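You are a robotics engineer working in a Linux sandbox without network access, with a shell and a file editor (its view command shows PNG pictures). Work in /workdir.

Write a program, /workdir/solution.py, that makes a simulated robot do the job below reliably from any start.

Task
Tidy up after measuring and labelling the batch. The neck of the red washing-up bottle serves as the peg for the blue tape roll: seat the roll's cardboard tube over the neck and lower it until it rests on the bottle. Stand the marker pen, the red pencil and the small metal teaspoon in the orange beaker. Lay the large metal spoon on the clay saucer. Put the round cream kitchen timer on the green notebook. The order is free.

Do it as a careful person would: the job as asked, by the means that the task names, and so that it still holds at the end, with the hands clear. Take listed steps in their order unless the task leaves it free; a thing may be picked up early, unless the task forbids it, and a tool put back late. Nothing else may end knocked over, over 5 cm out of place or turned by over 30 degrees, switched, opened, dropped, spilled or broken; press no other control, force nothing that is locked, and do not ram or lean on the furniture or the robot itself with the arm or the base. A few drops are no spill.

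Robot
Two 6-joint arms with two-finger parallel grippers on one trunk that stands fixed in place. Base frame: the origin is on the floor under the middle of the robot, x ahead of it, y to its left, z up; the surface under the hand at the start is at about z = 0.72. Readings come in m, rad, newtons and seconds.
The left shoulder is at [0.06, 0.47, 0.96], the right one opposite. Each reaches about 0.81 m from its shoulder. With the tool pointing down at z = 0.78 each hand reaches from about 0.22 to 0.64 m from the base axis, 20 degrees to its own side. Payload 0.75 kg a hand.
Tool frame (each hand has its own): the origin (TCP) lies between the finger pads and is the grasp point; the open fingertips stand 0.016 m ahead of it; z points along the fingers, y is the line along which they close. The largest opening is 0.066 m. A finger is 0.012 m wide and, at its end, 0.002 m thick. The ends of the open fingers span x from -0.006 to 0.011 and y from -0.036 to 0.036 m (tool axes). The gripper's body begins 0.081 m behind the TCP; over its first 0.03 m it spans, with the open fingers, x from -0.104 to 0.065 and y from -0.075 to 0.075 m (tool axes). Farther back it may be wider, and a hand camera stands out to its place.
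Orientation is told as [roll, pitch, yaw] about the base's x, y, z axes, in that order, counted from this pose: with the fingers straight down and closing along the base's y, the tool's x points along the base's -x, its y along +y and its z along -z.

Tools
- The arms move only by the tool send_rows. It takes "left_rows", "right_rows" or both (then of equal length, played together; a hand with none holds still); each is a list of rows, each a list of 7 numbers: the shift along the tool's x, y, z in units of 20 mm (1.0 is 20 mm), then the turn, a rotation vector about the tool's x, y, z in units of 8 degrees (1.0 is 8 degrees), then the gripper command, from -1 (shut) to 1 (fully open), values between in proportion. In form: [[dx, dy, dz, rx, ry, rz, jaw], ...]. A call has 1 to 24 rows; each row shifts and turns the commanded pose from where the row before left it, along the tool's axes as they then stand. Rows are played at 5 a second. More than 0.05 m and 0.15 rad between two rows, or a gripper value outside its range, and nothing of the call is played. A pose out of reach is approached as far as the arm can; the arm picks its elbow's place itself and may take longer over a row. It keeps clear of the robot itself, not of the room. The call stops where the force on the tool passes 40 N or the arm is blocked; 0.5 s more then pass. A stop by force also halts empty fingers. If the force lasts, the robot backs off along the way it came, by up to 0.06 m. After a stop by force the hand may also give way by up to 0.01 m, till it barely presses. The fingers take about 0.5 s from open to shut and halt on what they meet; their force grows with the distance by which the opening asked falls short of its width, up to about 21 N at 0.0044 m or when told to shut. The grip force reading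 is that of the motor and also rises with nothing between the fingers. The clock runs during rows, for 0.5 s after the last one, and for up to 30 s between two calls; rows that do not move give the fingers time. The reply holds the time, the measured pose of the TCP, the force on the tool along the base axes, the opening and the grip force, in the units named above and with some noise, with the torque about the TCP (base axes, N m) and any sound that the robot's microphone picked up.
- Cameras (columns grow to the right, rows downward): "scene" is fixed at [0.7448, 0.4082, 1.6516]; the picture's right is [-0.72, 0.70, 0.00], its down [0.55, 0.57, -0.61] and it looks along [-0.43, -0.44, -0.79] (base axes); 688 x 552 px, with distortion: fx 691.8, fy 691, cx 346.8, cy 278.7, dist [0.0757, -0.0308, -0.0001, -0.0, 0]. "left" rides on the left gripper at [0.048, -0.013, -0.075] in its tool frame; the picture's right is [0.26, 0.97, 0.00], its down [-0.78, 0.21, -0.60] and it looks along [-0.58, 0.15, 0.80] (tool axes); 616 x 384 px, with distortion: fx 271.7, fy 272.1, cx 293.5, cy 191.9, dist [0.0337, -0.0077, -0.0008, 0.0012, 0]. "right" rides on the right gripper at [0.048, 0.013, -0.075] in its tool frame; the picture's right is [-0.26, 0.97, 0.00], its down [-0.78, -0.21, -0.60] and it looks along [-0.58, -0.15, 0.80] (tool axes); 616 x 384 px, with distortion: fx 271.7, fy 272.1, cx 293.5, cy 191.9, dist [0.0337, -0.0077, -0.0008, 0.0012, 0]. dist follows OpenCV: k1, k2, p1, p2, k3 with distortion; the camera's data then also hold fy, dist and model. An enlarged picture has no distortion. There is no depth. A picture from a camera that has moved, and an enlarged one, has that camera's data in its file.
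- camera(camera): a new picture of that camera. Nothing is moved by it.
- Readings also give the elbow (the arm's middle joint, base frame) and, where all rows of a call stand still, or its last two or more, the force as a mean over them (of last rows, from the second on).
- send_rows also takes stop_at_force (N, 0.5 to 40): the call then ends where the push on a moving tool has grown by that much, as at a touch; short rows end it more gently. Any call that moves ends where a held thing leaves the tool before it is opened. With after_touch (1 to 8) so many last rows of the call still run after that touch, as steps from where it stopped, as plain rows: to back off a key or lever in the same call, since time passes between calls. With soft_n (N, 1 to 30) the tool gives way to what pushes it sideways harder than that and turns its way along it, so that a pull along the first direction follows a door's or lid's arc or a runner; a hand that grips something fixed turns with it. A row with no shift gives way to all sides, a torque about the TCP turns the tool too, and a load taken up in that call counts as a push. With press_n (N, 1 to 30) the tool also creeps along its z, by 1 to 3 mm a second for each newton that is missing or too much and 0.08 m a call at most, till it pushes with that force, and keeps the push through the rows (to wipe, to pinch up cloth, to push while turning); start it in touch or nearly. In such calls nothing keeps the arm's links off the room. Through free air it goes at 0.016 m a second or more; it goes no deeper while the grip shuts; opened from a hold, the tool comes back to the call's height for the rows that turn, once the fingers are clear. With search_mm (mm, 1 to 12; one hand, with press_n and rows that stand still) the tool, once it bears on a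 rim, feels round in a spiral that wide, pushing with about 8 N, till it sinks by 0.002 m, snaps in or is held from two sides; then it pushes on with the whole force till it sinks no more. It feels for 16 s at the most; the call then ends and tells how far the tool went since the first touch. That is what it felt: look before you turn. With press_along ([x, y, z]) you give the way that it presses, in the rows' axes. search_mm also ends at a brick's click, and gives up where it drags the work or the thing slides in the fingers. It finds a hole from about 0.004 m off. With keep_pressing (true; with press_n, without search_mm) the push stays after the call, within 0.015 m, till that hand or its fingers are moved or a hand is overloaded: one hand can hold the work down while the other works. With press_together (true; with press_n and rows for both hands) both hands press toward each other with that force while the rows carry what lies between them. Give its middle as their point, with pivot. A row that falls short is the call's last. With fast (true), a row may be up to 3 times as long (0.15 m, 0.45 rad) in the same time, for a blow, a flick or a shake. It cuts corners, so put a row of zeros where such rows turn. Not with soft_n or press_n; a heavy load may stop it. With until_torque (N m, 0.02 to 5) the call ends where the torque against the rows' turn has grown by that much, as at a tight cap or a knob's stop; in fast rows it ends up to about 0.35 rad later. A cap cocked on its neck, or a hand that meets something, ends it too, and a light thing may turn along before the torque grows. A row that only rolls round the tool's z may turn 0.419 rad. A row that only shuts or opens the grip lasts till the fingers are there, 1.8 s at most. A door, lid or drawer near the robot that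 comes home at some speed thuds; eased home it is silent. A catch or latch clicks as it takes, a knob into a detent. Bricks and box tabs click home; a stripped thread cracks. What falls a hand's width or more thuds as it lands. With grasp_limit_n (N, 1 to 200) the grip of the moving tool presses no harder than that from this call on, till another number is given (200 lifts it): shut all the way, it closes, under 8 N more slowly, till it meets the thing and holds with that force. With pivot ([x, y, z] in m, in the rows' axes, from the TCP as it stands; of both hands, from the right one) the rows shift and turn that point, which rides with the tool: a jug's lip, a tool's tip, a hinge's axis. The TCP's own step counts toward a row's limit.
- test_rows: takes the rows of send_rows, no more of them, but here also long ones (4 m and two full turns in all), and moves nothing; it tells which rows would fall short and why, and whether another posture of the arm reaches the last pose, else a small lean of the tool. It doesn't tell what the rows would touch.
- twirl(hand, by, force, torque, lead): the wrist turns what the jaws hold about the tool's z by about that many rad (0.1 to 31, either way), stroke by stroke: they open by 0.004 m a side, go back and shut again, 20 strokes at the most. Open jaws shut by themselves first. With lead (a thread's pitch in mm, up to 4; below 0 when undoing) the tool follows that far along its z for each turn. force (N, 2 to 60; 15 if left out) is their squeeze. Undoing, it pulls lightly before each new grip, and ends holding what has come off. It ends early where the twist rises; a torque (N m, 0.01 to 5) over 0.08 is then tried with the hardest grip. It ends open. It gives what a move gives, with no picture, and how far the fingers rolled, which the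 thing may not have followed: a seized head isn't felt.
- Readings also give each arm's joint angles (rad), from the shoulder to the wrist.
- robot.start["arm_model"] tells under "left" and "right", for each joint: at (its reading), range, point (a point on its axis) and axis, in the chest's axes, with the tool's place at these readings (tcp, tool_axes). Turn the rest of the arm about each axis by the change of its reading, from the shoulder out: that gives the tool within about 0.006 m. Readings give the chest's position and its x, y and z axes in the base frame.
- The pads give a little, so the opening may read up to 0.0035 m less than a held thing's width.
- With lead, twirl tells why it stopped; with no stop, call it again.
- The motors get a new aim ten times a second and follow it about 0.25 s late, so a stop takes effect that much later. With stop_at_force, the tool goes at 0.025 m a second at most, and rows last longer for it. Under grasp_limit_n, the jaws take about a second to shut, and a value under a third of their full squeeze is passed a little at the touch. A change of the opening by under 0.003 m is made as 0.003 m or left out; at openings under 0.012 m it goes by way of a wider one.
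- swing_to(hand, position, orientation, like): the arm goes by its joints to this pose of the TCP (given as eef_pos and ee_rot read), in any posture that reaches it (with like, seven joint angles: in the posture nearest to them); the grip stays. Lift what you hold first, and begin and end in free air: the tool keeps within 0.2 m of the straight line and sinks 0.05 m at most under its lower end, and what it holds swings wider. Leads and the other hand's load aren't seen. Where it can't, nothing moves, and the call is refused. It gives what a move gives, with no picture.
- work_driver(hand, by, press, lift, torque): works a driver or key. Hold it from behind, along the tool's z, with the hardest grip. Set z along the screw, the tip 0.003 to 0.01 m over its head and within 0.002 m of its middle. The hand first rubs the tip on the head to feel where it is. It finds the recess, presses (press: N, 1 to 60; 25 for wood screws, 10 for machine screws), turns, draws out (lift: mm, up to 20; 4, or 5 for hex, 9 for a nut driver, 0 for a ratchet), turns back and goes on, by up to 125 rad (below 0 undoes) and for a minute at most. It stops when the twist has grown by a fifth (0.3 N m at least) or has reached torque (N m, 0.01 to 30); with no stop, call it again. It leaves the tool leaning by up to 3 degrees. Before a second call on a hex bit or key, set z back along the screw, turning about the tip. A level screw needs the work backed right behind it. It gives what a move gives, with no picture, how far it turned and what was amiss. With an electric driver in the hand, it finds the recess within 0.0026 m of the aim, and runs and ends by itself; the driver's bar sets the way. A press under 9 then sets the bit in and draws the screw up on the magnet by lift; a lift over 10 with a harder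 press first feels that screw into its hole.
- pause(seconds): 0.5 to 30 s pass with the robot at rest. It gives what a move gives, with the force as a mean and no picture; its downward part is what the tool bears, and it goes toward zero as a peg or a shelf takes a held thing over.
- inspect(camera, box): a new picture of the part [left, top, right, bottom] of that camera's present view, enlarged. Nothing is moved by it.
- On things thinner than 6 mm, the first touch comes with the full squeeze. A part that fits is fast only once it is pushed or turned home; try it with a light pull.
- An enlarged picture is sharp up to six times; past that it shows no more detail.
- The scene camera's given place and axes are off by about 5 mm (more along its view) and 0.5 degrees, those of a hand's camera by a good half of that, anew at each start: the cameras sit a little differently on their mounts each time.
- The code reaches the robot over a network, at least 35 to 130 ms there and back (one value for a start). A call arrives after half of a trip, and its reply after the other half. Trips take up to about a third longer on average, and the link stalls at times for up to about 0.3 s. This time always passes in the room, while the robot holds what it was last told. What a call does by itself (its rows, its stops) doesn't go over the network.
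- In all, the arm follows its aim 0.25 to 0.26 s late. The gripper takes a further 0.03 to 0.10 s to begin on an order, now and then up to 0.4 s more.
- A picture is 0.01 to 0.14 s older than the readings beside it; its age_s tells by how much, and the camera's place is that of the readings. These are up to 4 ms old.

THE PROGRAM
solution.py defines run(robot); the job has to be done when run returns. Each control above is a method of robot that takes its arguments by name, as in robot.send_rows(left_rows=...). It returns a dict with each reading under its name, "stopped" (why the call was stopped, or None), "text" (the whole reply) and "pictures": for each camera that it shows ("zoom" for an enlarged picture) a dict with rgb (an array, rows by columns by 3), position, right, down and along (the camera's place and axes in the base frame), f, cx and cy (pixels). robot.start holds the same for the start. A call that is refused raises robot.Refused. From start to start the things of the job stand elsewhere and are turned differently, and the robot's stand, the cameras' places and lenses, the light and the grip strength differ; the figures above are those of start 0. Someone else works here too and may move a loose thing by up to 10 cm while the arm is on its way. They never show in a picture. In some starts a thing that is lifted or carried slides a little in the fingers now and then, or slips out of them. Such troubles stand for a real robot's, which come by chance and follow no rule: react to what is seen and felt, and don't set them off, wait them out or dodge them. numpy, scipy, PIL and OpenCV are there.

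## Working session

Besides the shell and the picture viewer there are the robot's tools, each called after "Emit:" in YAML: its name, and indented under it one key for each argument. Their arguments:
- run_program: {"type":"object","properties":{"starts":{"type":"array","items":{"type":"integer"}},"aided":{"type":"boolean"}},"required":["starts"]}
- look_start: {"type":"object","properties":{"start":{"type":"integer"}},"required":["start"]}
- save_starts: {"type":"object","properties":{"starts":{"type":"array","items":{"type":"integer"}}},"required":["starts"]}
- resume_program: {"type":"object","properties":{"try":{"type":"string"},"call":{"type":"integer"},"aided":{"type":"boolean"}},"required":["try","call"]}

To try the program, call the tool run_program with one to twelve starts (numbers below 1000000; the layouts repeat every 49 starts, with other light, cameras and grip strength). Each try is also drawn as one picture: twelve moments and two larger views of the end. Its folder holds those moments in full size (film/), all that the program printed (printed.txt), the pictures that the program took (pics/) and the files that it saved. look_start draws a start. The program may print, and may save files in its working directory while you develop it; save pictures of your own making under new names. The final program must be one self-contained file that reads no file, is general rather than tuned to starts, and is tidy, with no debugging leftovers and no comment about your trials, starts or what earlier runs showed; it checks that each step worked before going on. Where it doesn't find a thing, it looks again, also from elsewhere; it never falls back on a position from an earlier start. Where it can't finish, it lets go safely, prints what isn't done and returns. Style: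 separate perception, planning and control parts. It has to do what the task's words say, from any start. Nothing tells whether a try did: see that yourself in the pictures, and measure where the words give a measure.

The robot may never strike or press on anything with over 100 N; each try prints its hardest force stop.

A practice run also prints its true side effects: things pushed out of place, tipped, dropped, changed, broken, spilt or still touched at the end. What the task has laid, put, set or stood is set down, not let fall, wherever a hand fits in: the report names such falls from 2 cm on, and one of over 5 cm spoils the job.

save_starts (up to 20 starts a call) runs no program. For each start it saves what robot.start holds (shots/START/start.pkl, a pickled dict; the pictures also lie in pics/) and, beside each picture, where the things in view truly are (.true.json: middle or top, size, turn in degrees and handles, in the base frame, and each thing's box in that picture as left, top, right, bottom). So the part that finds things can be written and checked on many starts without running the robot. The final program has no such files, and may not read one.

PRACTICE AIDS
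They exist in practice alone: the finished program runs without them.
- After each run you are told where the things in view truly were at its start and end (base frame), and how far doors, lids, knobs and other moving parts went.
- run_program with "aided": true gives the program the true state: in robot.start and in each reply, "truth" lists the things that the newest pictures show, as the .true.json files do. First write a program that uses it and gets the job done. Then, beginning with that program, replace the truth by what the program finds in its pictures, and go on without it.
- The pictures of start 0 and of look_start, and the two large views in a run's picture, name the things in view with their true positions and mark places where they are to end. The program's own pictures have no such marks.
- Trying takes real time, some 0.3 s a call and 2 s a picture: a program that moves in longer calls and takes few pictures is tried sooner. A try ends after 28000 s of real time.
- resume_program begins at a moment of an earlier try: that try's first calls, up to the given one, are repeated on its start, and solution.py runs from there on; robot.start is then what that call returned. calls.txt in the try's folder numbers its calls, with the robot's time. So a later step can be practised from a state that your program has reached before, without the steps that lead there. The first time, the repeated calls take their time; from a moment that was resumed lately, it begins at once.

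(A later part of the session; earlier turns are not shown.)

```bash
cd /workdir && cat src/p3_find.py
```

```text
# ======================================================================================
# Perception: what the things look like
# ======================================================================================

BEAKER_FLOOR, BEAKER_RIM = 0.004, 0.115


def colour(*ways):
    """One or two sets of weights on log red, green and blue, either of which rises by about 1.5 onto a thing."""
    return np.array([ways[0], ways[-1]], float)


BLUE, GREEN, RED, ORANGE = colour([-1.5, 0, 1.5]), colour([-4, 4, 0]), colour([2.5, -2.5, 0]), colour([4, -1, -3])
PALE, BRIGHT, DARK = colour([-2.5, 0, 3.3]), colour([-0.7, 0, 3.3]), colour([-2.3, 0, 0])
METAL, CLAY, DUSTY = colour([-2.5, 0, 0], [-2, 0, 3]), colour([7, -7, 0], [2.5, 0, 0]), colour([-5, 8, 0])


def edges(at, tangent, tint, front=0.0, back=0.0, radius=0.0, span=0.0, slack=0.0):
    """Edge elements (n, 8, 3). Each shows while its front faces the eye and its back does not. With a radius it is
    the side of a rod, which a span flattens. Slack is how far the real edge may be from it."""
    sizes = np.multiply.outer(radius, EX) + np.multiply.outer(slack, EY)
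    return np.stack(np.broadcast_arrays(at, tangent, *tint, front, back, span, sizes), 1).astype(np.float32)


def border(at, face, outward, tint, crease=False, slack=0.0):
    """The border of a face: a marking on it, or a crease that shows only against what lies behind."""
    return edges(at, np.cross(face, outward), tint, face, outward * crease, slack=slack)


def rim(z, radius, tint, count=24, crease=False, slack=0.0):
    """A circle on an upward face."""
    return border(circle(count) * radius + UP * z, UP, circle(count), tint, crease, slack)


def band(z, radius, tint, toward, count=16, crease=False, slack=0.0):
    """A circle round an upright wall, where the colour ends toward the top (1) or the bottom (-1)."""
    return border(circle(count) * radius + UP * z, circle(count), UP * toward, tint, crease, slack)


def flanks(z, radius, tint, span=0.0, slack=0.0):
    """Both sides of an upright body, which may be wider along x."""
    return np.vstack([edges(np.outer(z, UP), UP * way, tint, radius=radius, span=np.multiply.outer(span, EX), slack=slack)
                      for way in (1, -1)])


def laid(elements, height):
    """Edges of an upright body after it is laid along the x axis at a height."""
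    elements[:, [0, 1, 4, 5, 6]] = elements[:, [0, 1, 4, 5, 6]] @ turn(1, np.pi / 2).T
    elements[:, 0, 2] += height
    return elements


def spot(at, inner, outer, tint, count=8):
    """A patch of colour, told from a ring round it."""
    return edges(at + circle(count) * (inner + outer) / 2, np.cross(UP, circle(count)), tint, slack=(outer - inner) / 2)


@dataclass(eq=False)
class Shape:
    """A thing in its own frame: origin on the table under its middle, x along its length."""

    outline: np.ndarray     # all its edges
    core: np.ndarray        # a few edges that look alike at every turn about the hub
    solids: list            # prisms that hold it
    hub: float = 0.0
    turns: float = 0.0      # the angle after which it looks the same again; 0 if it is round
    balls: np.ndarray = None
    region: tuple = ((0.19, -0.68), (0.78, 0.48))

    @property
    def thin(self):
        return self.turns > np.pi

    @property
    def height(self):
        return max(solid[-1] for solid in self.solids)

    @property
    def width(self):
        return norm(corners_of(self.solids)[:, :2]).max()


def spoon_shape(scale):
    x, z, half = np.array([[-88, -75, -60, -40, -20, 0, 15, 28],
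                           [2, 1.5, 3, 6, 10, 13.5, 16, 16.5],
                           [5.5, 5.7, 5.3, 4.6, 3.8, 3, 2.7, 2.9]]) * 0.001 * scale
    along = np.linspace(x[0], x[-1], 16)
    spine, width = np.c_[along, 0 * along, np.interp(along, x, z)], np.interp(along, x, half)
    ring, size = circle(24)[np.r_[:11, 14:24]], np.array([0.0298, 0.0195, 0]) * scale
    bowl, across = np.array([0.0647, 0, 0.012]) * scale, np.cross(UP, unit(ring * size[[1, 0, 2]]))
    outline = [edges(spine, EX * way, METAL, radius=0.001, span=np.outer(width - 0.001, EY), slack=slack)
               for way in (1, -1) for slack in (0, 0.004)]
    outline += [edges(bowl + ring * size, across, METAL, UP), edges(bowl + ring * size, across, DARK, UP, slack=0.006)]
    outline += [edges(np.outer(np.linspace(-0.002, 0.002, 5), EY) + [-0.0945 * scale, 0, 0.002], -EY, METAL, slack=slack)
                for slack in (0, 0.002, 0.004)]
    balls = np.vstack([np.c_[spine, width], np.c_[bowl + ring[::2] * (size - [0.005, 0.005, 0]), [0.005] * 11],
                       np.r_[bowl - UP * 0.006 * scale, 0.006 * scale]])
    solids = [prism((-0.03 * scale, 0), 0, 0.017 * scale, 0.006 * scale, half=(0.06 * scale, 0)),
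              prism(bowl, 0, 0.014 * scale, 0.02 * scale, half=(0.01 * scale, 0))]
    return Shape(np.vstack(outline), spot(bowl, 0.017 * scale, 0.034 * scale, METAL, 12), solids, bowl[0], 2 * np.pi, balls)


def stick_shape(half_length, radius, outline, hub, tint):
    along = np.linspace(radius - half_length, half_length - radius, 20)
    balls = np.c_[along, 0 * along, 0 * along + radius, 0 * along + radius]
    return Shape(laid(np.vstack(outline), radius), spot([hub, 0, radius], 0, radius + 0.008, tint),
                 [prism((0, 0), 0, 2 * radius, radius, half=(half_length - radius, 0))], hub, 2 * np.pi, balls)


def marker_shape():
    ends = [part for z, way in ((-0.0675, -1), (0.0675, 1)) for part in (
        band(z, 0.008, DARK, way, 8, crease=True), border(circle(8) * 0.008 + UP * z, UP * way, circle(8), DARK, crease=True))]
    return stick_shape(0.0675, 0.009, [
        flanks(np.linspace(-0.055, 0.014, 10), 0.0087, PALE), flanks(np.r_[-0.064, np.linspace(0.022, 0.062, 7)], 0.0093, DARK),
        band(0.0185, 0.009, DARK, -1, 12), band(-0.06, 0.009, DARK, 1, 12), *ends], 0.043, DARK)


def pencil_shape():
    return stick_shape(0.086, 0.00375, [
        flanks(np.linspace(-0.06, 0.069, 16), 0.00375, RED), band(-0.063, 0.0035, RED, -1, 8), band(0.0725, 0.0035, RED, 1, 8),
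        flanks(np.linspace(-0.084, -0.079, 3), 0.0035, colour(PALE[0], RED[0])), band(-0.077, 0.0035, RED, 1, 8)], 0.005, RED)


def bottle_shape():
    z = np.array([10, 25, 105, 115, 125, 135, 145, 160, 175, 188]) * 0.001
    wide = np.array([39, 39, 39, 39, 39, 37, 34, 27, 20, 15]) * 0.001
    deep = np.array([25, 25, 25, 25, 25, 23, 21, 18.5, 16.5, 14]) * 0.001
    outline = [flanks(z, deep, RED, wide - deep, slack=0.002), flanks([0.197, 0.2, 0.204, 0.208], 0.015, PALE),
               band(0.195, 0.015, PALE, -1), rim(0.21, 0.015, PALE, 16, crease=True)]
    solids = [prism((0, 0), 0, top, deep[k], half=(wide[k] - deep[k], 0)) for k, top in enumerate(z[5:], 4)]
    solids += [prism((0, 0), 0, 0.21, 0.0155), prism((0, 0), 0, 0.225, 0.01)]
    core = [flanks(z[2:], (wide + deep)[2:] / 2, RED, slack=0.012), flanks([0.2, 0.207], 0.015, PALE, slack=0.008)]
    return Shape(np.vstack(outline), np.vstack(core), solids, turns=np.pi)


def notebook_shape():
    half, along = np.array([0.0745, 0.105, 0]), np.linspace(-0.9, 0.9, 12)[:, None]
    sides = [border((out + along * np.cross(UP, out)) * half + UP * 0.013, UP, out, GREEN, slack=slack)
             for out in (EX, EY, -EX, -EY) for slack in (0.003, 0.012)]
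    return Shape(np.vstack(sides), spot(UP * 0.013, 0.066, 0.135, GREEN, 24), [prism((0, 0), 0, 0.013, 0.003, half=half)], turns=np.pi)


def round_shape(outline, solids, **more):
    outline = np.vstack(outline)
    return Shape(outline, outline[::2], solids, **more)


def all_shapes():
    """The things, in the order in which they are looked for: large and plain ones first."""
    wall = np.linspace(0.01, 0.105, 10)
    return {
        "bottle": bottle_shape(),
        "vinegar": round_shape(
            [band(0.178, 0.093, BLUE, -1, 48, slack=0.006), band(0.247, 0.093, BLUE, 1, 48, slack=0.006),
             rim(0.39, 0.026, PALE, crease=True, slack=0.004), flanks([0.365, 0.375, 0.385], 0.026, PALE, slack=0.004)],
            [prism((0, 0), 0, 0.33, 0.096), prism((0, 0), 0, 0.36, 0.07), prism((0, 0), 0, 0.39, 0.03)],
            region=((0.64, -0.46), (0.86, -0.11))),
        "basin": round_shape(
            [rim(0.105, 0.16, BLUE * 2, 64, slack=0.008), rim(0.105, 0.13, PALE, 32, slack=0.045)],
            [prism((0, 0), 0, 0.11, 0.165), prism((0, 0), 0, 0.15, 0.12)], region=((0.6, -0.74), (0.82, -0.4))),
        "beaker": round_shape(
            [rim(0.115, 0.044, ORANGE, 32, crease=True), flanks(wall, 0.0355 + 0.074 * wall, ORANGE),
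             band(0, 0.0355, ORANGE, -1, crease=True), rim(0.115, 0.0415, ORANGE, 24)],
            [prism((0, 0), 0, 0.06, 0.04, hole=0.033), prism((0, 0), 0.06, 0.115, 0.044, hole=0.039)]),
        "timer": round_shape(
            [edges(circle(40) * 0.024 + UP * 0.053, np.cross(UP, circle(40)), BRIGHT, back=circle(40), radius=0.006),
             spot(UP * 0.06, 0.015, 0.042, BRIGHT, 16), flanks([0.01, 0.02, 0.03, 0.04, 0.045, 0.05], 0.0305, colour(BRIGHT[0], DARK[0])),
             band(0.0358, 0.031, DARK, 1, 16)],
            [prism((0, 0), 0, 0.06, 0.031)],
            balls=np.vstack([np.c_[circle(8) * 0.016 + UP * z, [0.015] * 8] for z in (0.015, 0.045)])),
        "tape": round_shape(
            [rim(0.025, 0.056, BLUE, 32, crease=True), rim(0.025, 0.041, -BLUE, 32), flanks([0.006, 0.019], 0.056, BLUE),
             band(0, 0.056, BLUE, -1, 32, crease=True)],
            [prism((0, 0), 0, 0.025, 0.056, hole=0.038)],
            balls=np.vstack([np.c_[circle(24) * 0.047 + UP * z, [0.009] * 24] for z in (0.007, 0.018)])),
        "saucer": round_shape(
            [rim(0.026, 0.075, CLAY, 48), rim(0.026, 0.075, CLAY, 24, slack=0.012), rim(0.006, 0.06, DUSTY, 24, crease=True)],
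            [prism((0, 0), 0, 0.028, 0.075, hole=0.062)]),
        "notebook": notebook_shape(),
        "marker": marker_shape(),
        "pencil": pencil_shape(),
        "spoon": spoon_shape(1.0),
        "teaspoon": spoon_shape(0.741)}


# ======================================================================================
# Perception: finding things
# ======================================================================================

CHANCE_FIT = 0.3
RELUCTANCE = 2.0        # evidence that it takes to believe in a shift of 1 m


def astride(view, elements, poses, gap):
    """For each pose and edge, a point just inside and one just outside of it, and whether it faces the view."""
    at, tangent, _, _, front, back, span, sizes = np.moveaxis(elements, 1, 0)
    poses = np.float32(poses)
    sight = np.float32(apply(inverse(poses), view.eye[None])) - at
    across = np.cross(tangent, sight)
    distance = np.sqrt(np.einsum("kni,kni->kn", across, across)) + np.float32(1e-6)
    across /= distance[..., None]
    radius = sizes[:, 0] + np.abs(along_each(across, span))
    shows = (along_each(sight, front) >= 0) & (along_each(sight, back) <= 0) & (distance > 1.3 * radius)
    radius /= np.sqrt(np.maximum(1 - (radius / distance) ** 2, 0.4))
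    gap = np.maximum(np.maximum(sizes[:, 1], np.float32(gap)), distance * np.float32(1.2 / view.focal[0]))
    offsets = np.stack([np.where(radius > 0, np.maximum(radius - gap, 0), -gap), radius + gap])
    return apply(poses, at + across * offsets[..., None]), shows


def contrasts(view, elements, poses, gap):
    """For each pose and edge, how clearly (-1 to 1) the view shows that edge, and whether it could."""
    points, shows = astride(view, elements, poses, gap)
    tones, seen = view.sample(view.tones, points)
    step = tones[0] - tones[1]
    return np.tanh(np.maximum(along_each(step, elements[:, 2]), along_each(step, elements[:, 3]))), shows & seen[0] & seen[1]


def along_each(vectors, directions):
    return np.einsum("kni,ni->kn", vectors, directions)


def evidence(views, elements, poses, gap):
    """How much better than by chance the views show the edges at each pose, and how much of them they could show.
    A view counts by its sharpness at that place."""
    total, shown = np.zeros((2, len(poses)))
    middles = apply(poses, np.float64(elements[:, 0].mean(0, keepdims=True)))[:, 0]
    extent = norm(np.ptp(elements[:, 0], axis=0)) / 2
    for view in views:
        pixel = norm(middles - view.eye) / view.focal[0]
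        beside = np.abs(view.project(middles) - view.size / 2) - view.size / 2
        inside = np.flatnonzero(beside.max(1) < 1.5 * extent / pixel)
        for part in np.array_split(inside, len(inside) // 1500 + 1) if len(inside) else ():
            clear, seen = contrasts(view, elements, poses[part], gap)
            weight = 1.3 / (1 + (pixel[part] / max(0.001, 0.012 * extent)) ** 2)
            total[part] += weight * ((clear - CHANCE_FIT) * seen).mean(1)
            shown[part] += weight * seen.mean(1)
    return total, shown


@dataclass
class Sighting:
    T: np.ndarray
    evidence: float
    shown: float

    @property
    def fit(self):
        """Mean clearness of the edges that could be seen; it is low where few could."""
        return self.evidence / max(self.shown, 0.35) + CHANCE_FIT


def judge(shape, views, T):
    return Sighting(T, *(part[0] for part in evidence(views, shape.outline, T[None], 0.002)))


def displacement(shape, A, B):
    """How far the ends of a thing are apart between poses, on average."""
    ends = np.array([EX, -EX, EY, -EY])[:2 if shape.turns else 4] * shape.width
    return norm(apply(A, ends) - apply(B, ends)).mean(-1)


def polish(shape, views, T, moves, size=0.003):
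    """Climb to the best fitting pose near T. Moves (n, 6) are the ways in which it may change, each about 1 m long."""
    steps = np.array([np.zeros(len(moves)), *np.eye(len(moves)), *-np.eye(len(moves)),
                      *np.random.default_rng(0).normal(0, 0.8, (8 * len(moves), len(moves)))]) @ moves
    start = T
    for scale in size * 0.5 ** np.arange(int(np.log2(size / 0.0003)) + 1):
        for _ in range(6):
            poses = T @ pose(from_rotvec(steps[:, :3] * scale), steps[:, 3:] * scale)
            total, shown = evidence(views, shape.outline, poses, max(scale, 0.0012))
            best = np.argmax(total - RELUCTANCE * displacement(shape, poses, start))
            T = poses[best]
            if best == 0:
                break
    return Sighting(T, total[best], shown[best])


def level_moves(shape, T):
    """Shifts over the table and, unless it is round, turns about the vertical, in the axes of a thing at pose T."""
    x, y, z = T[:3, :3]
    return np.array([np.r_[0 * x, x], np.r_[0 * y, y], np.r_[z / shape.width, 0 * z]])[:3 if shape.turns else 2]


def best_of(values, count):
    return np.argsort(-values)[:count]


def likeliest(shape, views, poses, count=4):
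    """A few distinct poses, out of many, that fit the views best."""
    if len(poses) > 3000:
        poses = poses[best_of(evidence(views, shape.outline[::3], poses, 0.004)[0], 2000)]
    poses, found = poses[best_of(evidence(views, shape.outline, poses, 0.003)[0], 2000)], []
    while len(poses) and len(found) < count:
        found.append(poses[0])
        marks = apply(poses, np.outer([-1, 1], EX if shape.turns else UP) * 0.05)
        poses = poses[norm(marks - marks[0]).max(1) > 0.012]
    return found


def level_poses(shape, views, spots):
    """Poses worth trying for a thing that stands or lies as usual, with its hub on one of the spots."""
    spots = spots[best_of(evidence(views, shape.core, shift(spots - EX * shape.hub), 0.004)[0], 600)]
    yaws = np.arange(0, shape.turns + 1e-6, 0.06)
    return (pose(turn(2, yaws), spots[:, None]) @ shift(-EX * shape.hub)).reshape(-1, 4, 4)


def strongest(sightings):
    return max(sightings, key=lambda sighting: sighting.evidence)


def search(shape, leading, views, spots):
    """The best sighting of a thing on a level. The leading views propose and all views judge."""
    if not len(spots):
        return Sighting(np.eye(4), 0.0, 0.0)
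    starts = likeliest(shape, leading, level_poses(shape, leading, spots))
    best = strongest(polish(shape, views, T, level_moves(shape, T)) for T in starts)
    if shape.thin:
        T = best.T @ pose(turn(2, np.pi), 2 * shape.hub * EX)
        return strongest([best, polish(shape, views, T, level_moves(shape, T))])
    return best


def search_in_hand(shape, views, tool, hold):
    """The best sighting of a held thing, which may have slid or swung between the pads."""
    pads = shift([0.0025, 0, 0.012])
    swing, across, along = combinations(np.arange(-0.9, 0.9, 0.03), np.arange(-0.009, 0.01, 0.003), np.arange(-0.03, 0.031, 0.003))
    lengthwise = unit(hold[:3, 0] * [1, 0, 1]) if shape.turns else EX
    slides = np.outer(along, lengthwise) + np.outer(across, np.cross(EY, lengthwise))
    poses = tool @ pads @ pose(turn(1, swing), np.zeros(3)) @ shift(slides) @ inverse(pads) @ hold
    axes, centre = hold[:3, :3], (inverse(hold) @ pads)[:3, 3]
    moves = np.vstack([np.c_[np.zeros((3, 3)), axes * [[1], [0.5], [1]]], np.r_[axes[1], np.cross(centre, axes[1])] / (2 * shape.width)])
    kept = polish(shape, views, tool @ hold, moves)
    other = strongest(polish(shape, views, T, moves) for T in likeliest(shape, views, poses, 3))
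    return other if other.fit > max(kept.fit + 0.08, 0.5) else kept
```

```bash
cd /workdir && cat src/p3_world.py src/p4_space.py
```

```text
# ======================================================================================
# Perception: the state of the table
# ======================================================================================

BYSTANDERS = ("vinegar", "basin")
FAR_SIDE = prism((0.95, 0), TABLE, 0.95, 0.01, half=(0.2, 1.0))


def around(point, reach):
    """Spots on the level of a point, round it."""
    return raster(point[:2] - reach, point[:2] + reach, 0.004, point[2]).reshape(-1, 3)


class World:
    """Where each thing is thought to be. A doubted one was not seen there at the last look.
    Lists of views begin with one of the scene camera."""

    SURE, LIKELY, POSSIBLE = 0.62, 0.52, 0.42

    def __init__(self):
        self.shapes = all_shapes()
        self.things = [name for name in self.shapes if name not in BYSTANDERS]
        self.poses, self.hosts, self.doubted = {}, {}, set()
        self.witnesses = {}     # views that show a thing where it is
        self.last_seen = {}     # the latest scene view that showed it
        self.rests = {}         # the poses, in its host's frame, that it may have come to rest in
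        self.false_alarms = dict.fromkeys(self.shapes, 0)
        self.unexplored = {name for name, shape in self.shapes.items() if shape.height > 0.1}

    def solids(self, name):
        shape, T = self.shapes[name], self.poses[name]
        return placed(shape.solids, T) if T[2, 2] > 0.995 or shape.balls is None else as_prisms(carried(T, shape.balls))

    def obstacles(self, side, without=()):
        """All that an arm must not touch: also the other arm at rest, and wherever a tall thing may stand unseen."""
        prisms = [FAR_SIDE, prism((0.04, -0.47 if side == "left" else 0.47), 1.0, 1.35, 0.09, half=(0.17, 0))]
        for name in self.unexplored - set(self.poses):
            shape = self.shapes[name]
            low, high = np.array(shape.region)
            prisms.append(prism((low + high) / 2, TABLE, TABLE + shape.height, shape.width, half=(high - low) / 2))
        return prisms + [solid for name in self.poses if name not in without for solid in self.solids(name)]

    def unobscured(self, name, views):
        """The views without what other things hide. What a thing rests on hides nothing of it."""
        open_to = {name, self.hosts.get(name)} | self.doubted
        solids = [corners_of(self.solids(other)) for other in self.poses if other not in open_to]
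        return [view.blocked_by(solids) for view in views]

    def knows(self, name):
        return name in self.poses and name not in self.doubted

    def done(self, chore):
        return self.hosts.get(chore.thing) == chore.host and self.knows(chore.thing)

    def believe(self, name, T, views):
        """Take the pose that these views show; what rests on the thing goes along."""
        for guest in [guest for guest, host in self.hosts.items() if host == name]:
            self.poses[guest] = T @ inverse(self.poses[name]) @ self.poses[guest]
        self.poses[name], self.last_seen[name] = T, views[0]
        self.witnesses[name] = views[:1] + [view for view in views[1:] if judge(self.shapes[name], [view], T).shown > 0.1][:10]
        self.doubted.discard(name)

    def suppose(self, name, T):
        """A thing has been let go on the table, as yet unseen."""
        self.poses[name], self.witnesses[name] = T, []
        self.hosts.pop(name, None)

    def suppose_on(self, name, host, rests):
        """A thing has been let go on its host, as yet unseen."""
        self.suppose(name, self.poses[host] @ rests[0])
        self.hosts[name], self.rests[name] = host, rests

    def undisturbed(self, name, view):
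        """Whether a scene view shows a thing's edges just as they were last seen."""
        points, shows = astride(view, self.shapes[name].outline, self.poses[name][None], 0.001)
        differs, seen = changes(view, self.last_seen[name], points.mean(0)[shows])
        return seen.mean() > 0.3 and differs[seen].mean() < 0.2

    def plausible(self, name, view, spots):
        """Thin things are easily mistaken: they are sought only clear of the others, and where the scene has changed."""
        shape = self.shapes[name]
        if not shape.thin:
            return spots
        others = [solid for other in self.poses if other != name and self.knows(other) for solid in self.solids(other)]
        keep = distance_to(others, spots + UP * 0.008) > 0.6 * shape.solids[-1][5]
        if name in self.last_seen:
            differs, seen = changes(view, self.last_seen[name], spots + UP * 0.008)
            keep &= differs | ~seen
        return spots[keep]

    def track(self, name, views, follow=True):
        """See whether a thing is still in its place. If it is near there instead, follow it or else doubt it."""
        shape, T, views = self.shapes[name], self.poses[name], self.unobscured(name, views)
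        if self.undisturbed(name, views[0]):
            self.false_alarms[name] += name in self.doubted
        else:
            here, patience = judge(shape, views, T), 0.15 * self.false_alarms[name]
            if here.shown < 0.25:
                return
            other = self.nearby(name, views)
            moved = displacement(shape, T, other.T) > 0.004 and other.fit > max(here.fit + 0.12 + patience, self.LIKELY)
            if moved and follow:
                return self.believe(name, other.T, views)
            if moved or here.fit < self.POSSIBLE - patience:
                return self.doubted.add(name)
        self.doubted.discard(name)
        if len(views) > 1:
            self.poses[name] = polish(shape, self.witnesses[name] + views, T, level_moves(shape, T), 0.0015).T
            self.witnesses[name] = self.witnesses[name][:12] + views[1:]

    def nearby(self, name, views):
        """The best sighting of a thing that may have slid; it keeps its turn unless the views speak against that."""
        shape, T = self.shapes[name], self.poses[name]
        spots = self.plausible(name, views[0], around(apply(T, shape.hub * EX[None])[0], 0.13))
        best = strongest([polish(shape, views, T, level_moves(shape, T)), search(shape, views, views, spots)])
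        slid = polish(shape, views, pose(T[:3, :3], best.T[:3, 3]), level_moves(shape, T)[:2])
        return judge(shape, views, slid.T if slid.fit > best.fit - 0.06 and not shape.thin else best.T)

    def refine(self, name, views):
        """Place a thing exactly by views from several sides, or doubt it if they do not bear it out."""
        shape, views = self.shapes[name], self.unobscured(name, views)
        best = search(shape, views, views, around(apply(self.poses[name], shape.hub * EX[None])[0], 0.025))
        if best.fit > self.LIKELY:
            self.believe(name, best.T, views)
        else:
            self.doubted.add(name)

    def find(self, name, views, least=LIKELY):
        """Search the table for a thing; the first view leads, and if that will not do, all of them."""
        shape, views = self.shapes[name], self.unobscured(name, views)
        spots = self.plausible(name, views[0], raster(*shape.region, 0.008 if name in BYSTANDERS else 0.004).reshape(-1, 3))
        best = search(shape, views[:1], views, spots)
        if len(views) > 1 and (best.fit < self.SURE or name in BYSTANDERS):
            best = strongest([best, search(shape, views, views, spots)])
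        if best.fit > least:
            self.hosts.pop(name, None)
            self.believe(name, best.T, views)

    def confirm(self, name, views):
        """See whether a thing rests on its host. In the beaker little of it shows, so it must not lie elsewhere."""
        shape, host, open_views = self.shapes[name], self.hosts[name], self.unobscured(name, views)
        if host == "beaker":
            self.find(name, views, self.SURE)
        elif not (self.witnesses[name] and self.undisturbed(name, open_views[0])):
            best = strongest(polish(shape, open_views, T, level_moves(shape, T), 0.006) for T in self.poses[host] @ self.rests[name])
            if best.fit > self.POSSIBLE:
                self.believe(name, best.T, open_views)
            else:
                self.doubted.add(name)

    def survey(self, views, names):
        """Check these things against views of the whole table, and search for those that are missing."""
        for name in sorted(names, key=lambda name: name in self.hosts):
            if name in self.hosts:
                self.confirm(name, views)
            elif name in self.poses:
                self.track(name, views)
            if self.knows(name):
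                self.last_seen[name] = self.unobscured(name, views[:1])[0]
            else:
                self.find(name, views)


# ======================================================================================
# Planning: free space and routes
# ======================================================================================

ROBOT_STAND = [prism((-0.05, 0), 0.785, 0.835, 0.002, half=(0.22, 0.63)), prism((-0.2, 0), 0.8, 1.7, 0.04)]
NO_BALLS = np.zeros((0, 4))


def link_balls(model, q):
    """Balls along the forearm and the upper arm."""
    elbow, wrist, _ = model.chain(q)
    share = np.array([0.15, 0.32, 0.5, 0.68, 0.85, 1.0])[:, None]
    fore = wrist[..., None, :] + share * (elbow - wrist)[..., None, :]
    upper = model.shoulder + share[1:] * (elbow - model.shoulder)[..., None, :]
    centres = np.concatenate([fore, upper], -2)
    return np.concatenate([centres, np.full(centres.shape[:-1] + (1,), 0.042)], -1)


@dataclass
class Space:
    """What one arm, with its jaws at some opening and perhaps a load, has to keep clear of."""

    side: str
    model: Kinematics
    prisms: list
    opening: float = FULL_OPENING
    load: np.ndarray = field(default_factory=lambda: NO_BALLS)

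    def gap(self, balls):
        own_base = [prism(self.model.shoulder, 0.8, 1.03, 0.075)]
        return (distance_to(self.prisms + ROBOT_STAND + own_base, balls[..., :3]) - balls[..., 3]).min(-1, initial=0.12)

    def clearance(self, q, at_table=False):
        """The least gap of the arm, the hand and its load. At a grasp, the fingertips and the load may be at the table."""
        fingers, body = hand_balls(self.side, self.opening)
        balls = carried(self.model.forward(q), np.vstack([fingers, self.load, body]))
        above = balls[..., 2] - balls[..., 3] - TABLE
        above[..., :len(fingers) + len(self.load)] += 0.03 * at_table
        links = link_balls(self.model, q)
        link_gap = (distance_to(self.prisms + ROBOT_STAND, links[..., :3]) - links[..., 3]).min(-1)
        return np.minimum(np.minimum(self.gap(balls), link_gap), above.min(-1))

    def waypoints(self, start, goal, count=500):
        """Postures that might serve on a way: round both ends, straight above and behind them, and between."""
        chance = np.random.default_rng(0)
        share = np.clip(chance.uniform(-0.4, 1.4, (count, 1)), 0, 1)
        noise = chance.normal(size=(count, 6)) * [0.25, 0.25, 0.3, 0.2, 0.3, 0.15] - [0, 0.4, 0, 0, 0, 0]
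        postures = [start + share * (goal - start) + chance.uniform(0.05, 1, (count, 1)) * noise]
        up, back = combinations([0, 0.03, 0.06, 0.1, 0.15, 0.2], [0, 0.04, 0.09])
        for q in (start, goal):
            postures.append(self.model.solve_near(shift(np.outer(up, UP)) @ self.model.forward(q) @ shift(np.outer(-back, UP)), q))
        postures = np.vstack(postures)
        over_table = self.model.forward(postures)[:, 0, 3] > 0.25
        return postures[(self.model.margin(postures) > 0.02) & (over_table | (len(self.load) == 0))]

    def route(self, start, goal):
        """Corners of a short way through joint space, with a wide margin if there is room for one."""
        for margin in (0.03, 0.015, 0.007):
            corners = self.route_with(start, goal, margin)
            if corners is not None:
                return corners
        raise Trouble(f"no free way for the {self.side} arm")

    def route_with(self, start, goal, margin):
        """The shortest way by the waypoints that keeps the margin, or near its ends what they have."""
        ends = np.array([start, goal])
        room, spots = self.clearance(ends) - 0.002, self.model.forward(ends)[:, :3, 3]

        def clear(q):
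            away = norm(self.model.forward(q)[:, None, :3, 3] - spots)
            return self.clearance(q) >= np.minimum(margin, (room + 5 * margin * away).min(1))

        def joined(a, b):
            return clear(np.linspace(a, b, int(effort(b - a) / 0.02) + 3)).all()

        if joined(start, goal):
            return [goal]
        nodes = self.waypoints(start, goal)
        nodes = np.vstack([ends, nodes[clear(nodes)]])
        lengths, tried = effort(nodes[:, None] - nodes) ** 1.2 + 0.02, {}
        for _ in range(400):
            onward, way = dijkstra(lengths, indices=1, return_predecessors=True)[1], [0]
            while way[-1] > 1 or len(way) == 1:
                way.append(onward[way[-1]])
            if way[-1] != 1:
                return None
            for leg in zip(way, way[1:]):
                tried[leg] = tried.get(leg) or joined(*nodes[list(leg)])
                lengths[leg] = lengths[leg[::-1]] = lengths[leg] * tried[leg]
            if all(tried[leg] for leg in zip(way, way[1:])):
                return nodes[way[1:]]
        return None


def effort(step):
    """Roughly how far (m) a change of the joints moves the farthest part of the hand."""
    return norm(step * np.array([0.6, 0.6, 0.45, 0.2, 0.22, 0.11]))


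def line(model, q, T, step=0.01):
    """Postures that take the tool straight from posture q to pose T."""
    start = model.forward(q)
    twist = twist_between(start, T)
    count = int(max(norm(twist[3:]) / step, norm(twist[:3]) / (4 * step))) + 1
    path = [q]
    for share in np.arange(1, count + 1) / count:
        path.append(model.solve_near(nudged(start, twist * share), path[-1]))
    return np.array(path[1:])


def lookouts(space, lens, targets, seed, count=4000):
    """Postures well clear of everything, and how sharply (0 to 1) the hand's camera sees the target points from each."""
    chance = np.random.default_rng(seed)
    outward = 1 if space.side == "left" else -1
    spots = chance.uniform([0.25, -0.15, 0.82], [0.56, 0.42, 1.02], (count, 3)) * [1, outward, 1]
    heading = bearing(spots - space.model.shoulder) + chance.normal(0, 0.9, count)
    axes = tool_axes(heading, chance.uniform(0, 1.4, count), chance.uniform(-np.pi, np.pi, count))
    q = space.model.solve(pose(axes, spots)).reshape(-1, 6)
    q = q[(space.model.margin(q) > 0.08) & (np.abs(q[:, 2] - 1.7) < 0.75) & (np.abs(q[:, 3]) < 2.0)]
    q = q[space.clearance(q) > 0.055]
    tool = space.model.forward(q)
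    eye = (tool @ lens.T)[:, None, :3, 3]
    near = norm(targets[:, :2] - eye[..., :2]) < 1.8 * (eye[..., 2] - TABLE)
    return q, (lens.sees(apply(inverse(tool), targets)) & near) / (1 + (norm(targets - eye) / 0.25) ** 2)
```

```bash
cd /workdir && cat src/p5_plan.py
```

```text
# ======================================================================================
# Planning: how to take each thing and how to set it down
# ======================================================================================

HOPELESS = 10.0


def shortfall(value, wish, least):
    """A cost that is 0 down to the wished value, 1 at the least value and hopeless below that."""
    lack = np.maximum(wish - value, 0) / (wish - least)
    return np.minimum(lack, 1) ** 2 + (lack > 1) * (HOPELESS + 2 * lack)


def spread(gene, low, high):
    return low + gene * (high - low)


def half_turn(gene):
    return np.pi * (gene > 0.5)


def tilted(toward):
    """Rotations that tilt the vertical toward level vectors, by the angles that their lengths give."""
    return from_rotvec(np.cross(UP, toward).reshape(-1, 3)).reshape(toward.shape + (3,))


def pinch(axes, at, height, opening):
    """Tool poses with a point of a thing along x midway between the fingers, and their lowest corner at a height."""
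    z = height + 0.0055 * np.abs(axes[:, 2, 0]) + (opening / 2 + 0.002) * np.abs(axes[:, 2, 1])
    tips = np.c_[at[:, 0], (at[:, 2] - z) * axes[:, 2, 1] / axes[:, 1, 1], z]
    return pose(axes, tips - axes @ [0.0025, 0, TIP])


@dataclass(eq=False)
class Chore:
    """A thing and the host where it belongs. Genes from 0 to 1 shape the grasp and the setting down;
    the fourth and fifth choose between half turns.
    grasps(genes) gives tool poses in the thing's frame and their cost. settings(genes, hold), for the thing's poses
    in the tool frame, gives its way (n, k, 4, 4) in the host's frame and the cost of that."""

    thing: str
    host: str
    opening: float      # of the jaws before the grasp
    widths: tuple       # the readings of the jaws that a good grasp gives
    loosened: float     # of the jaws when they let go
    dive = 0.0          # how far past the planned grasp the fingers are sent, so that they meet the table
    snug = 0.0          # by how much less room than usual the hand has at the host
    round = False

    def approach(self, tool):
        """The offset from which the hand comes to the grasp."""
        return UP * 0.06 + 0 * tool[..., :3, 2]

    def retreat(self, tool, thing):
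        """Offsets (n, 2, 3) by which the hand leaves what it has set down."""
        return self.approach(tool)[:, None] * np.array([[0.5], [1.1]])

    def rests(self, T):
        """The poses in which the thing may come to rest, the likeliest first, when let go at pose T in the host's frame."""
        return T[None]


@dataclass(eq=False)
class StandStick(Chore):
    """Taken near one end, raised upright and put into the beaker with its foot on the floor."""

    half_length: float
    radius: float       # where it is taken
    foot_radius: float
    insets: tuple       # how far from its end it may be taken
    roll: float
    either_way: bool
    dive: float

    def grasps(self, g):
        lean, roll = spread(g[:, 0], -0.6, 0.87), spread(g[:, 1], -self.roll, self.roll)
        end = half_turn(g[:, 3]) * self.either_way
        axes = turn(0, roll) @ tool_axes(end, lean, half_turn(g[:, 4]))
        at = np.outer((spread(g[:, 2], *self.insets) - self.half_length) * np.cos(end), EX) + UP * self.radius
        cost = (roll / self.roll) ** 2 + 0.6 * (lean / 0.87) ** 2 + 0.5 * (g[:, 2] - 0.5) ** 2
        return pinch(axes, at, 0.0 if self.dive else 0.002, self.opening), cost

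    def settings(self, g, hold):
        tool = inverse(hold)
        down = np.outer(-np.sign(tool[:, 0, 3]), EX)
        ahead = unit(tool[:, :3, 2] * [0, 1, 1])
        upright = np.stack([ahead, np.cross(ahead, down), -down], 1)
        foot = level_vector(g[:, 1] * (0.03 - self.foot_radius), 2 * np.pi * g[:, 2])
        crossing = level_vector(g[:, 3] * (0.035 - self.radius), 2 * np.pi * g[:, 4])
        tilt = (crossing - foot) / BEAKER_RIM
        entry = level_vector(g[:, 5] * 0.02, 2 * np.pi * g[:, 6]) + UP * (BEAKER_RIM + 0.025)
        early = np.linspace(1, 0, 6)[:, None]
        feet = early * entry[:, None] + (1 - early) * (foot + UP * (BEAKER_FLOOR + 0.005))[:, None]
        axes = tilted(tilt[:, None] - early * EX * 0.45 * g[:, 7, None, None]) @ upright[:, None]
        ways = pose(axes, feet) @ shift(-down * self.half_length - UP * self.radius)[:, None]
        cost = 0.5 * np.maximum(1 - norm(tilt) / 0.25, 0) ** 2 + 0.3 * g[:, 5] ** 2 + 0.3 * g[:, 7] ** 2
        return pose(turn(2, 2 * np.pi * g[:, 0]), np.zeros(3))[:, None] @ ways, cost

    def rests(self, T):
        upward = T[:3, 0] * np.sign(T[2, 0])
        foot = apply(T, self.radius * UP[None])[0] - upward * self.half_length
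        toward = unit(upward * [1, 1, 0])
        to_rim = np.sqrt(max((foot @ toward) ** 2 + (0.0415 - self.radius) ** 2 - norm(foot[:2]) ** 2, 0)) - foot @ toward
        tipping = from_rotvec(np.cross(upward, unit(toward * to_rim + UP * (BEAKER_RIM - BEAKER_FLOOR))))
        return pose(tipping, np.r_[foot[:2], BEAKER_FLOOR]) @ shift(-foot) @ T[None]


class LaySpoon(Chore):
    """Taken by the edges of its handle and laid with the bowl on the saucer's floor and the handle on the rim."""

    dive = 0.002

    def grasps(self, g):
        lean, roll, along = spread(g[:, 0], -0.75, 0.75), spread(g[:, 1], -0.6, 0.6), spread(g[:, 2], -0.055, 0.018)
        height = np.interp(along, [-0.06, -0.04, 0.0, 0.018], [0.003, 0.006, 0.0135, 0.016])
        axes = turn(0, roll) @ tool_axes(0.0, lean, half_turn(g[:, 4]))
        cost = 2.5 * (roll / 0.6) ** 2 + 0.6 * (lean / 0.75) ** 2 + 1.5 * (g[:, 2] - 0.15) ** 2
        cost += shortfall(height - 0.014 * np.abs(np.sin(roll)), 0.004, 0.001)
        return pinch(axes, np.c_[along, 0 * along, height], np.maximum(height - 0.013, 0), self.opening), cost

    @staticmethod
    def lying(roll):
        bowl = pose(turn(1, 0.15) @ turn(0, roll), np.multiply.outer(0.007 * np.sin(roll) ** 2, UP) + [0.025, 0, 0.019])
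        return bowl @ shift([-0.065, 0, -0.012])

    def settings(self, g, hold):
        roll = spread(g[:, 1], -1.3, 1.3)
        return pose(turn(2, 2 * np.pi * g[:, :1]), np.outer([0.06, 0.03, 0], UP)) @ self.lying(roll)[:, None], 1.5 * roll ** 2

    def rests(self, T):
        return pose(turn(2, bearing(T[:3, 0]) + np.array([0, -0.1, 0.1])), -0.002 * UP) @ self.lying(0.0)


class HangTape(Chore):
    """Taken by its wall and lowered over the bottle's neck onto the shoulder."""

    SEAT, snug, round = 0.128, 0.005, True

    def grasps(self, g):
        lean = spread(g[:, 1], -0.95, 0.95)
        axes = tool_axes(0.0, lean, half_turn(g[:, 4]))
        tips = np.outer(0.004 * np.sin(lean), EX) + [0, 0.047, 0.02] + axes[:, :, 2] * 0.011
        around = pose(turn(2, 2 * np.pi * g[:, 0]), np.zeros(3))
        return around @ pose(axes, tips - axes @ [0.0025, 0, TIP]), 0.8 * (lean / 0.95) ** 2

    def settings(self, g, hold):
        fingers = inverse(hold)[:, :3, 2] * [1, 1, 0]
        tilt = -fingers[:, None] * 0.5 * g[:, 1, None, None] * np.array([1, 1, 0.5, 0, 0])[:, None]
        heights = np.array([0.25, 0.21, 0.18, 0.155, self.SEAT]) + 0.04 * norm(tilt)
        ways = pose(turn(2, 2 * np.pi * g[:, :1]) @ tilted(tilt), heights[..., None] * UP)
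        return ways, g[:, 1] ** 2

    def retreat(self, tool, thing):
        outward = unit((tool[:, :3, 3] - thing[:, :3, 3]) * [1, 1, 0])
        return np.stack([UP * 0.03 + 0.003 * outward, UP * 0.045 + 0.03 * outward], 1)

    def rests(self, T):
        return pose(turn(0, [0, -0.25, 0.25, -0.5, 0.5]), self.SEAT * UP)


class PutTimer(Chore):
    """Taken by its body, under the dial, and set on the middle of the notebook."""

    round = True

    def grasps(self, g):
        axes = tool_axes(2 * np.pi * g[:, 0], spread(g[:, 1], 0.55, 0.9), half_turn(g[:, 4]))
        tips = UP * 0.019 + axes[:, :, 2] * 0.007
        return pose(axes, tips - axes @ [0.0025, 0, TIP]), 0.8 * (g[:, 1] - 0.65) ** 2

    def settings(self, g, hold):
        aside = level_vector(0.025 * g[:, 1], 2 * np.pi * g[:, 2])
        return pose(turn(2, 2 * np.pi * g[:, :1]), aside[:, None] + np.outer([0.063, 0.038, 0.013], UP)), g[:, 1] ** 2

    def approach(self, tool):
        return -0.06 * tool[..., :3, 2]

    def rests(self, T):
        return shift([[T[0, 3], T[1, 3], 0.013]])


def all_chores():
    return [
        PutTimer("timer", "notebook", FULL_OPENING, (0.054, 0.0635), FULL_OPENING),
        HangTape("tape", "bottle", 0.036, (0.012, 0.022), 0.024),
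        LaySpoon("spoon", "saucer", 0.024, (EMPTY, 0.013), 0.022),
        StandStick("teaspoon", "beaker", 0.024, (EMPTY, 0.012), 0.02, 0.07, 0.002, 0.012, (0.01, 0.028), 0.1, False, 0.003),
        StandStick("marker", "beaker", 0.034, (0.013, 0.023), 0.03, 0.0675, 0.009, 0.009, (0.008, 0.024), 0.35, True, 0.0),
        StandStick("pencil", "beaker", 0.024, (0.003, 0.011), 0.02, 0.086, 0.00375, 0.004, (0.018, 0.055), 0.16, True, 0.003)]


@dataclass
class Plan:
    side: str
    genes: np.ndarray
    cost: float
    hold: np.ndarray        # the thing's pose in the tool frame
    taking: np.ndarray      # postures: hovering, halfway, grasping, lifted
    setting: np.ndarray     # postures from the entry to the release, and two of the retreat


class Planner:
    """Breeds grasps and settings of one chore for one arm, for the world as it is known now."""

    GRASP_GENES, GENES = 5, 13

    def __init__(self, world, chore, arm, goal=None):
        """With a goal, the thing is to be laid there on the table instead of on its host."""
        self.chore, self.side, self.model, self.goal = chore, arm.side, arm.model, goal
        self.thing, self.host = world.poses[chore.thing], world.poses.get(chore.host)
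        self.load = world.shapes[chore.thing].balls
        self.around = world.obstacles(arm.side, without=[chore.thing])
        self.beside_host = world.obstacles(arm.side, without=[chore.thing, chore.host]) if goal is None else self.around

    def ways(self, genes, holds):
        if self.goal is None:
            ways, cost = self.chore.settings(genes[:, self.GRASP_GENES:], holds)
            return self.host @ ways, cost
        turned = pose(turn(2, 2 * np.pi * genes[:, -1:] * self.chore.round), np.outer([0.05, 0.025, 0.001], UP))
        return self.goal @ turned, 0.0

    def stroke(self, T):
        """The easier of the two postures for each series of tool poses (n, k, 4, 4), and its strain."""
        q = self.model.solve_near(T[:, None], self.model.solve(T[:, T.shape[1] // 2])[:, :, None])
        others = np.delete(np.minimum(q - self.model.LOW, self.model.HIGH - q), 2, -1).min((-1, -2))
        strain = (shortfall(others, 0.25, 0.05) + 2 * shortfall(q[..., 2].min(-1), 1.05, 0.5)
                  + shortfall(-q[..., 2].max(-1), -2.35, -2.75) + 0.05 * np.abs(q[..., 3]).max(-1) ** 2
                  + shortfall(-np.abs(np.diff(q[..., 3])).max(-1), -0.15, -0.6))
        best = strain.argmin(1)
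        return q[np.arange(len(q)), best], strain.min(1)

    def rate(self, genes, hold=None):
        """Cost, hold and postures for each set of genes. With a hold given, the thing is in the hand already."""
        chore, count = self.chore, len(genes)
        if hold is None:
            grasps, cost = chore.grasps(genes)
            holds, tool = inverse(grasps), self.thing @ grasps
            back = chore.approach(tool)
            taking, strain = self.stroke(shift(np.stack([back, back / 2, 0 * back, UP * 0.05 + 0 * back], 1)) @ tool[:, None])
            cost = cost + strain
        else:
            holds, cost, taking = np.broadcast_to(hold, (count, 4, 4)), np.zeros(count), np.zeros((count, 0, 6))
        ways, awkward = self.ways(genes, holds)
        tools = ways @ inverse(holds)[:, None]
        leaving = shift(chore.retreat(tools[:, -1], ways[:, -1])) @ tools[:, -1:]
        setting, strain = self.stroke(np.concatenate([tools, leaving], 1))
        cost = cost + awkward + strain + 0.7 * effort(taking[:, -1:] - setting[:, :1]).sum(1) ** 2

        chosen = np.argsort(np.maximum(cost, HOPELESS), kind="stable")[:300]
        crowding = np.full(count, 1e3)
        hand = Space(self.side, self.model, self.around, chore.loosened)
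        load = carried(ways[chosen], self.load)
        gaps = [hand.clearance(setting[chosen], at_table=self.goal is not None).min(1) + chore.snug, hand.gap(load[:, :-1]).min(1) + chore.snug + 0.003,
                replace(hand, prisms=self.beside_host).gap(load[:, -1]) + 0.003]
        if hold is None:
            gaps.append(np.minimum(replace(hand, opening=chore.opening).clearance(taking[chosen, 1:], at_table=True).min(1),
                                   replace(hand, opening=FULL_OPENING).clearance(taking[chosen, 0]) - 0.005))
        crowding[chosen] = sum(1.5 * shortfall(gap, 0.016, 0.002) for gap in gaps)
        return cost + crowding, holds, taking, setting

    def plan(self, genes, hold=None):
        return Plan(self.side, genes, *(part[0] for part in self.rate(genes[None], hold)))

    def best(self, hold=None, seed=0):
        chance = np.random.default_rng(seed)
        genes = chance.random((3000, self.GENES))
        for size in np.geomspace(0.25, 0.02, 16):
            genes = genes[np.argsort(self.rate(genes, hold)[0])]
            kinds = (genes[:, 3:5] > 0.5) @ [1, 2]
            elders = np.vstack([genes[kinds == kind][:8] for kind in range(4)])
            young, mates = elders[chance.integers(len(elders), size=(2, 268))]
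            young = np.where(chance.random(young.shape) < 0.15, mates, young)
            young = young + chance.normal(0, size, young.shape) * (chance.random(young.shape) < 0.4)
            young = np.where(chance.random(young.shape) < 0.03, chance.random(young.shape), young)
            genes = np.vstack([elders, np.where(chance.random(young.shape) < 0.5, young % 1, np.clip(young, 0, 1))])
        return self.plan(genes[self.rate(genes, hold)[0].argmin()], hold)


def cheapest(planners, hold=None, good=3.0):
    """The best plan of some planners, which try again while it is not good. None if all are hopeless."""
    plans = []
    for seed in range(3):
        plans += [planner.best(hold, seed) for planner in planners]
        best = min(plans, key=lambda plan: plan.cost)
        if best.cost < good:
            break
    return best if best.cost < HOPELESS else None


def free_places(world, name, count):
    """Poses on the middle of the table, within reach of both arms, where a thing has room."""
    chance = np.random.default_rng(0)
    poses = pose(turn(2, chance.uniform(-np.pi, np.pi, 400)), chance.uniform([0.3, -0.25, TABLE], [0.52, 0.25, TABLE], (400, 3)))
    balls = carried(poses, world.shapes[name].balls)
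    room = (distance_to(world.obstacles("left", without=[name]), balls[..., :3]) - balls[..., 3]).min(1)
    return poses[np.argsort(-np.minimum(room, 0.04) + 0.02 * np.abs(poses[:, 1, 3]))[:count]]


def next_move(world, chore, arms):
    """A plan that brings a thing to its host, or else to a place on the table from where one does, and that place."""
    plan = cheapest([Planner(world, chore, arm) for arm in arms])
    if plan:
        return plan, None
    for place in free_places(world, chore.thing, 10):
        later = copy(world)
        later.poses = {**world.poses, chore.thing: place}
        plan = cheapest([Planner(world, chore, arm, place) for arm in arms])
        if plan and cheapest([Planner(later, chore, arm) for arm in arms]):
            return plan, place
    raise Trouble(f"no arm has a way to move the {chore.thing}")


def rolled_flat(shape, hold):
    """The hold of a flat handle that has rolled over between the pads, which now lie on its faces."""
    pads = inverse(hold)[:3, 3]
    pivot = shape.balls[norm(shape.balls[:, :3] - pads).argmin(), :3]
    angle = np.arctan(-hold[1, 1] / (hold[1, 2] + 1e-9))
    return hold @ pose(turn(0, angle), pivot) @ shift(-pivot)
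```

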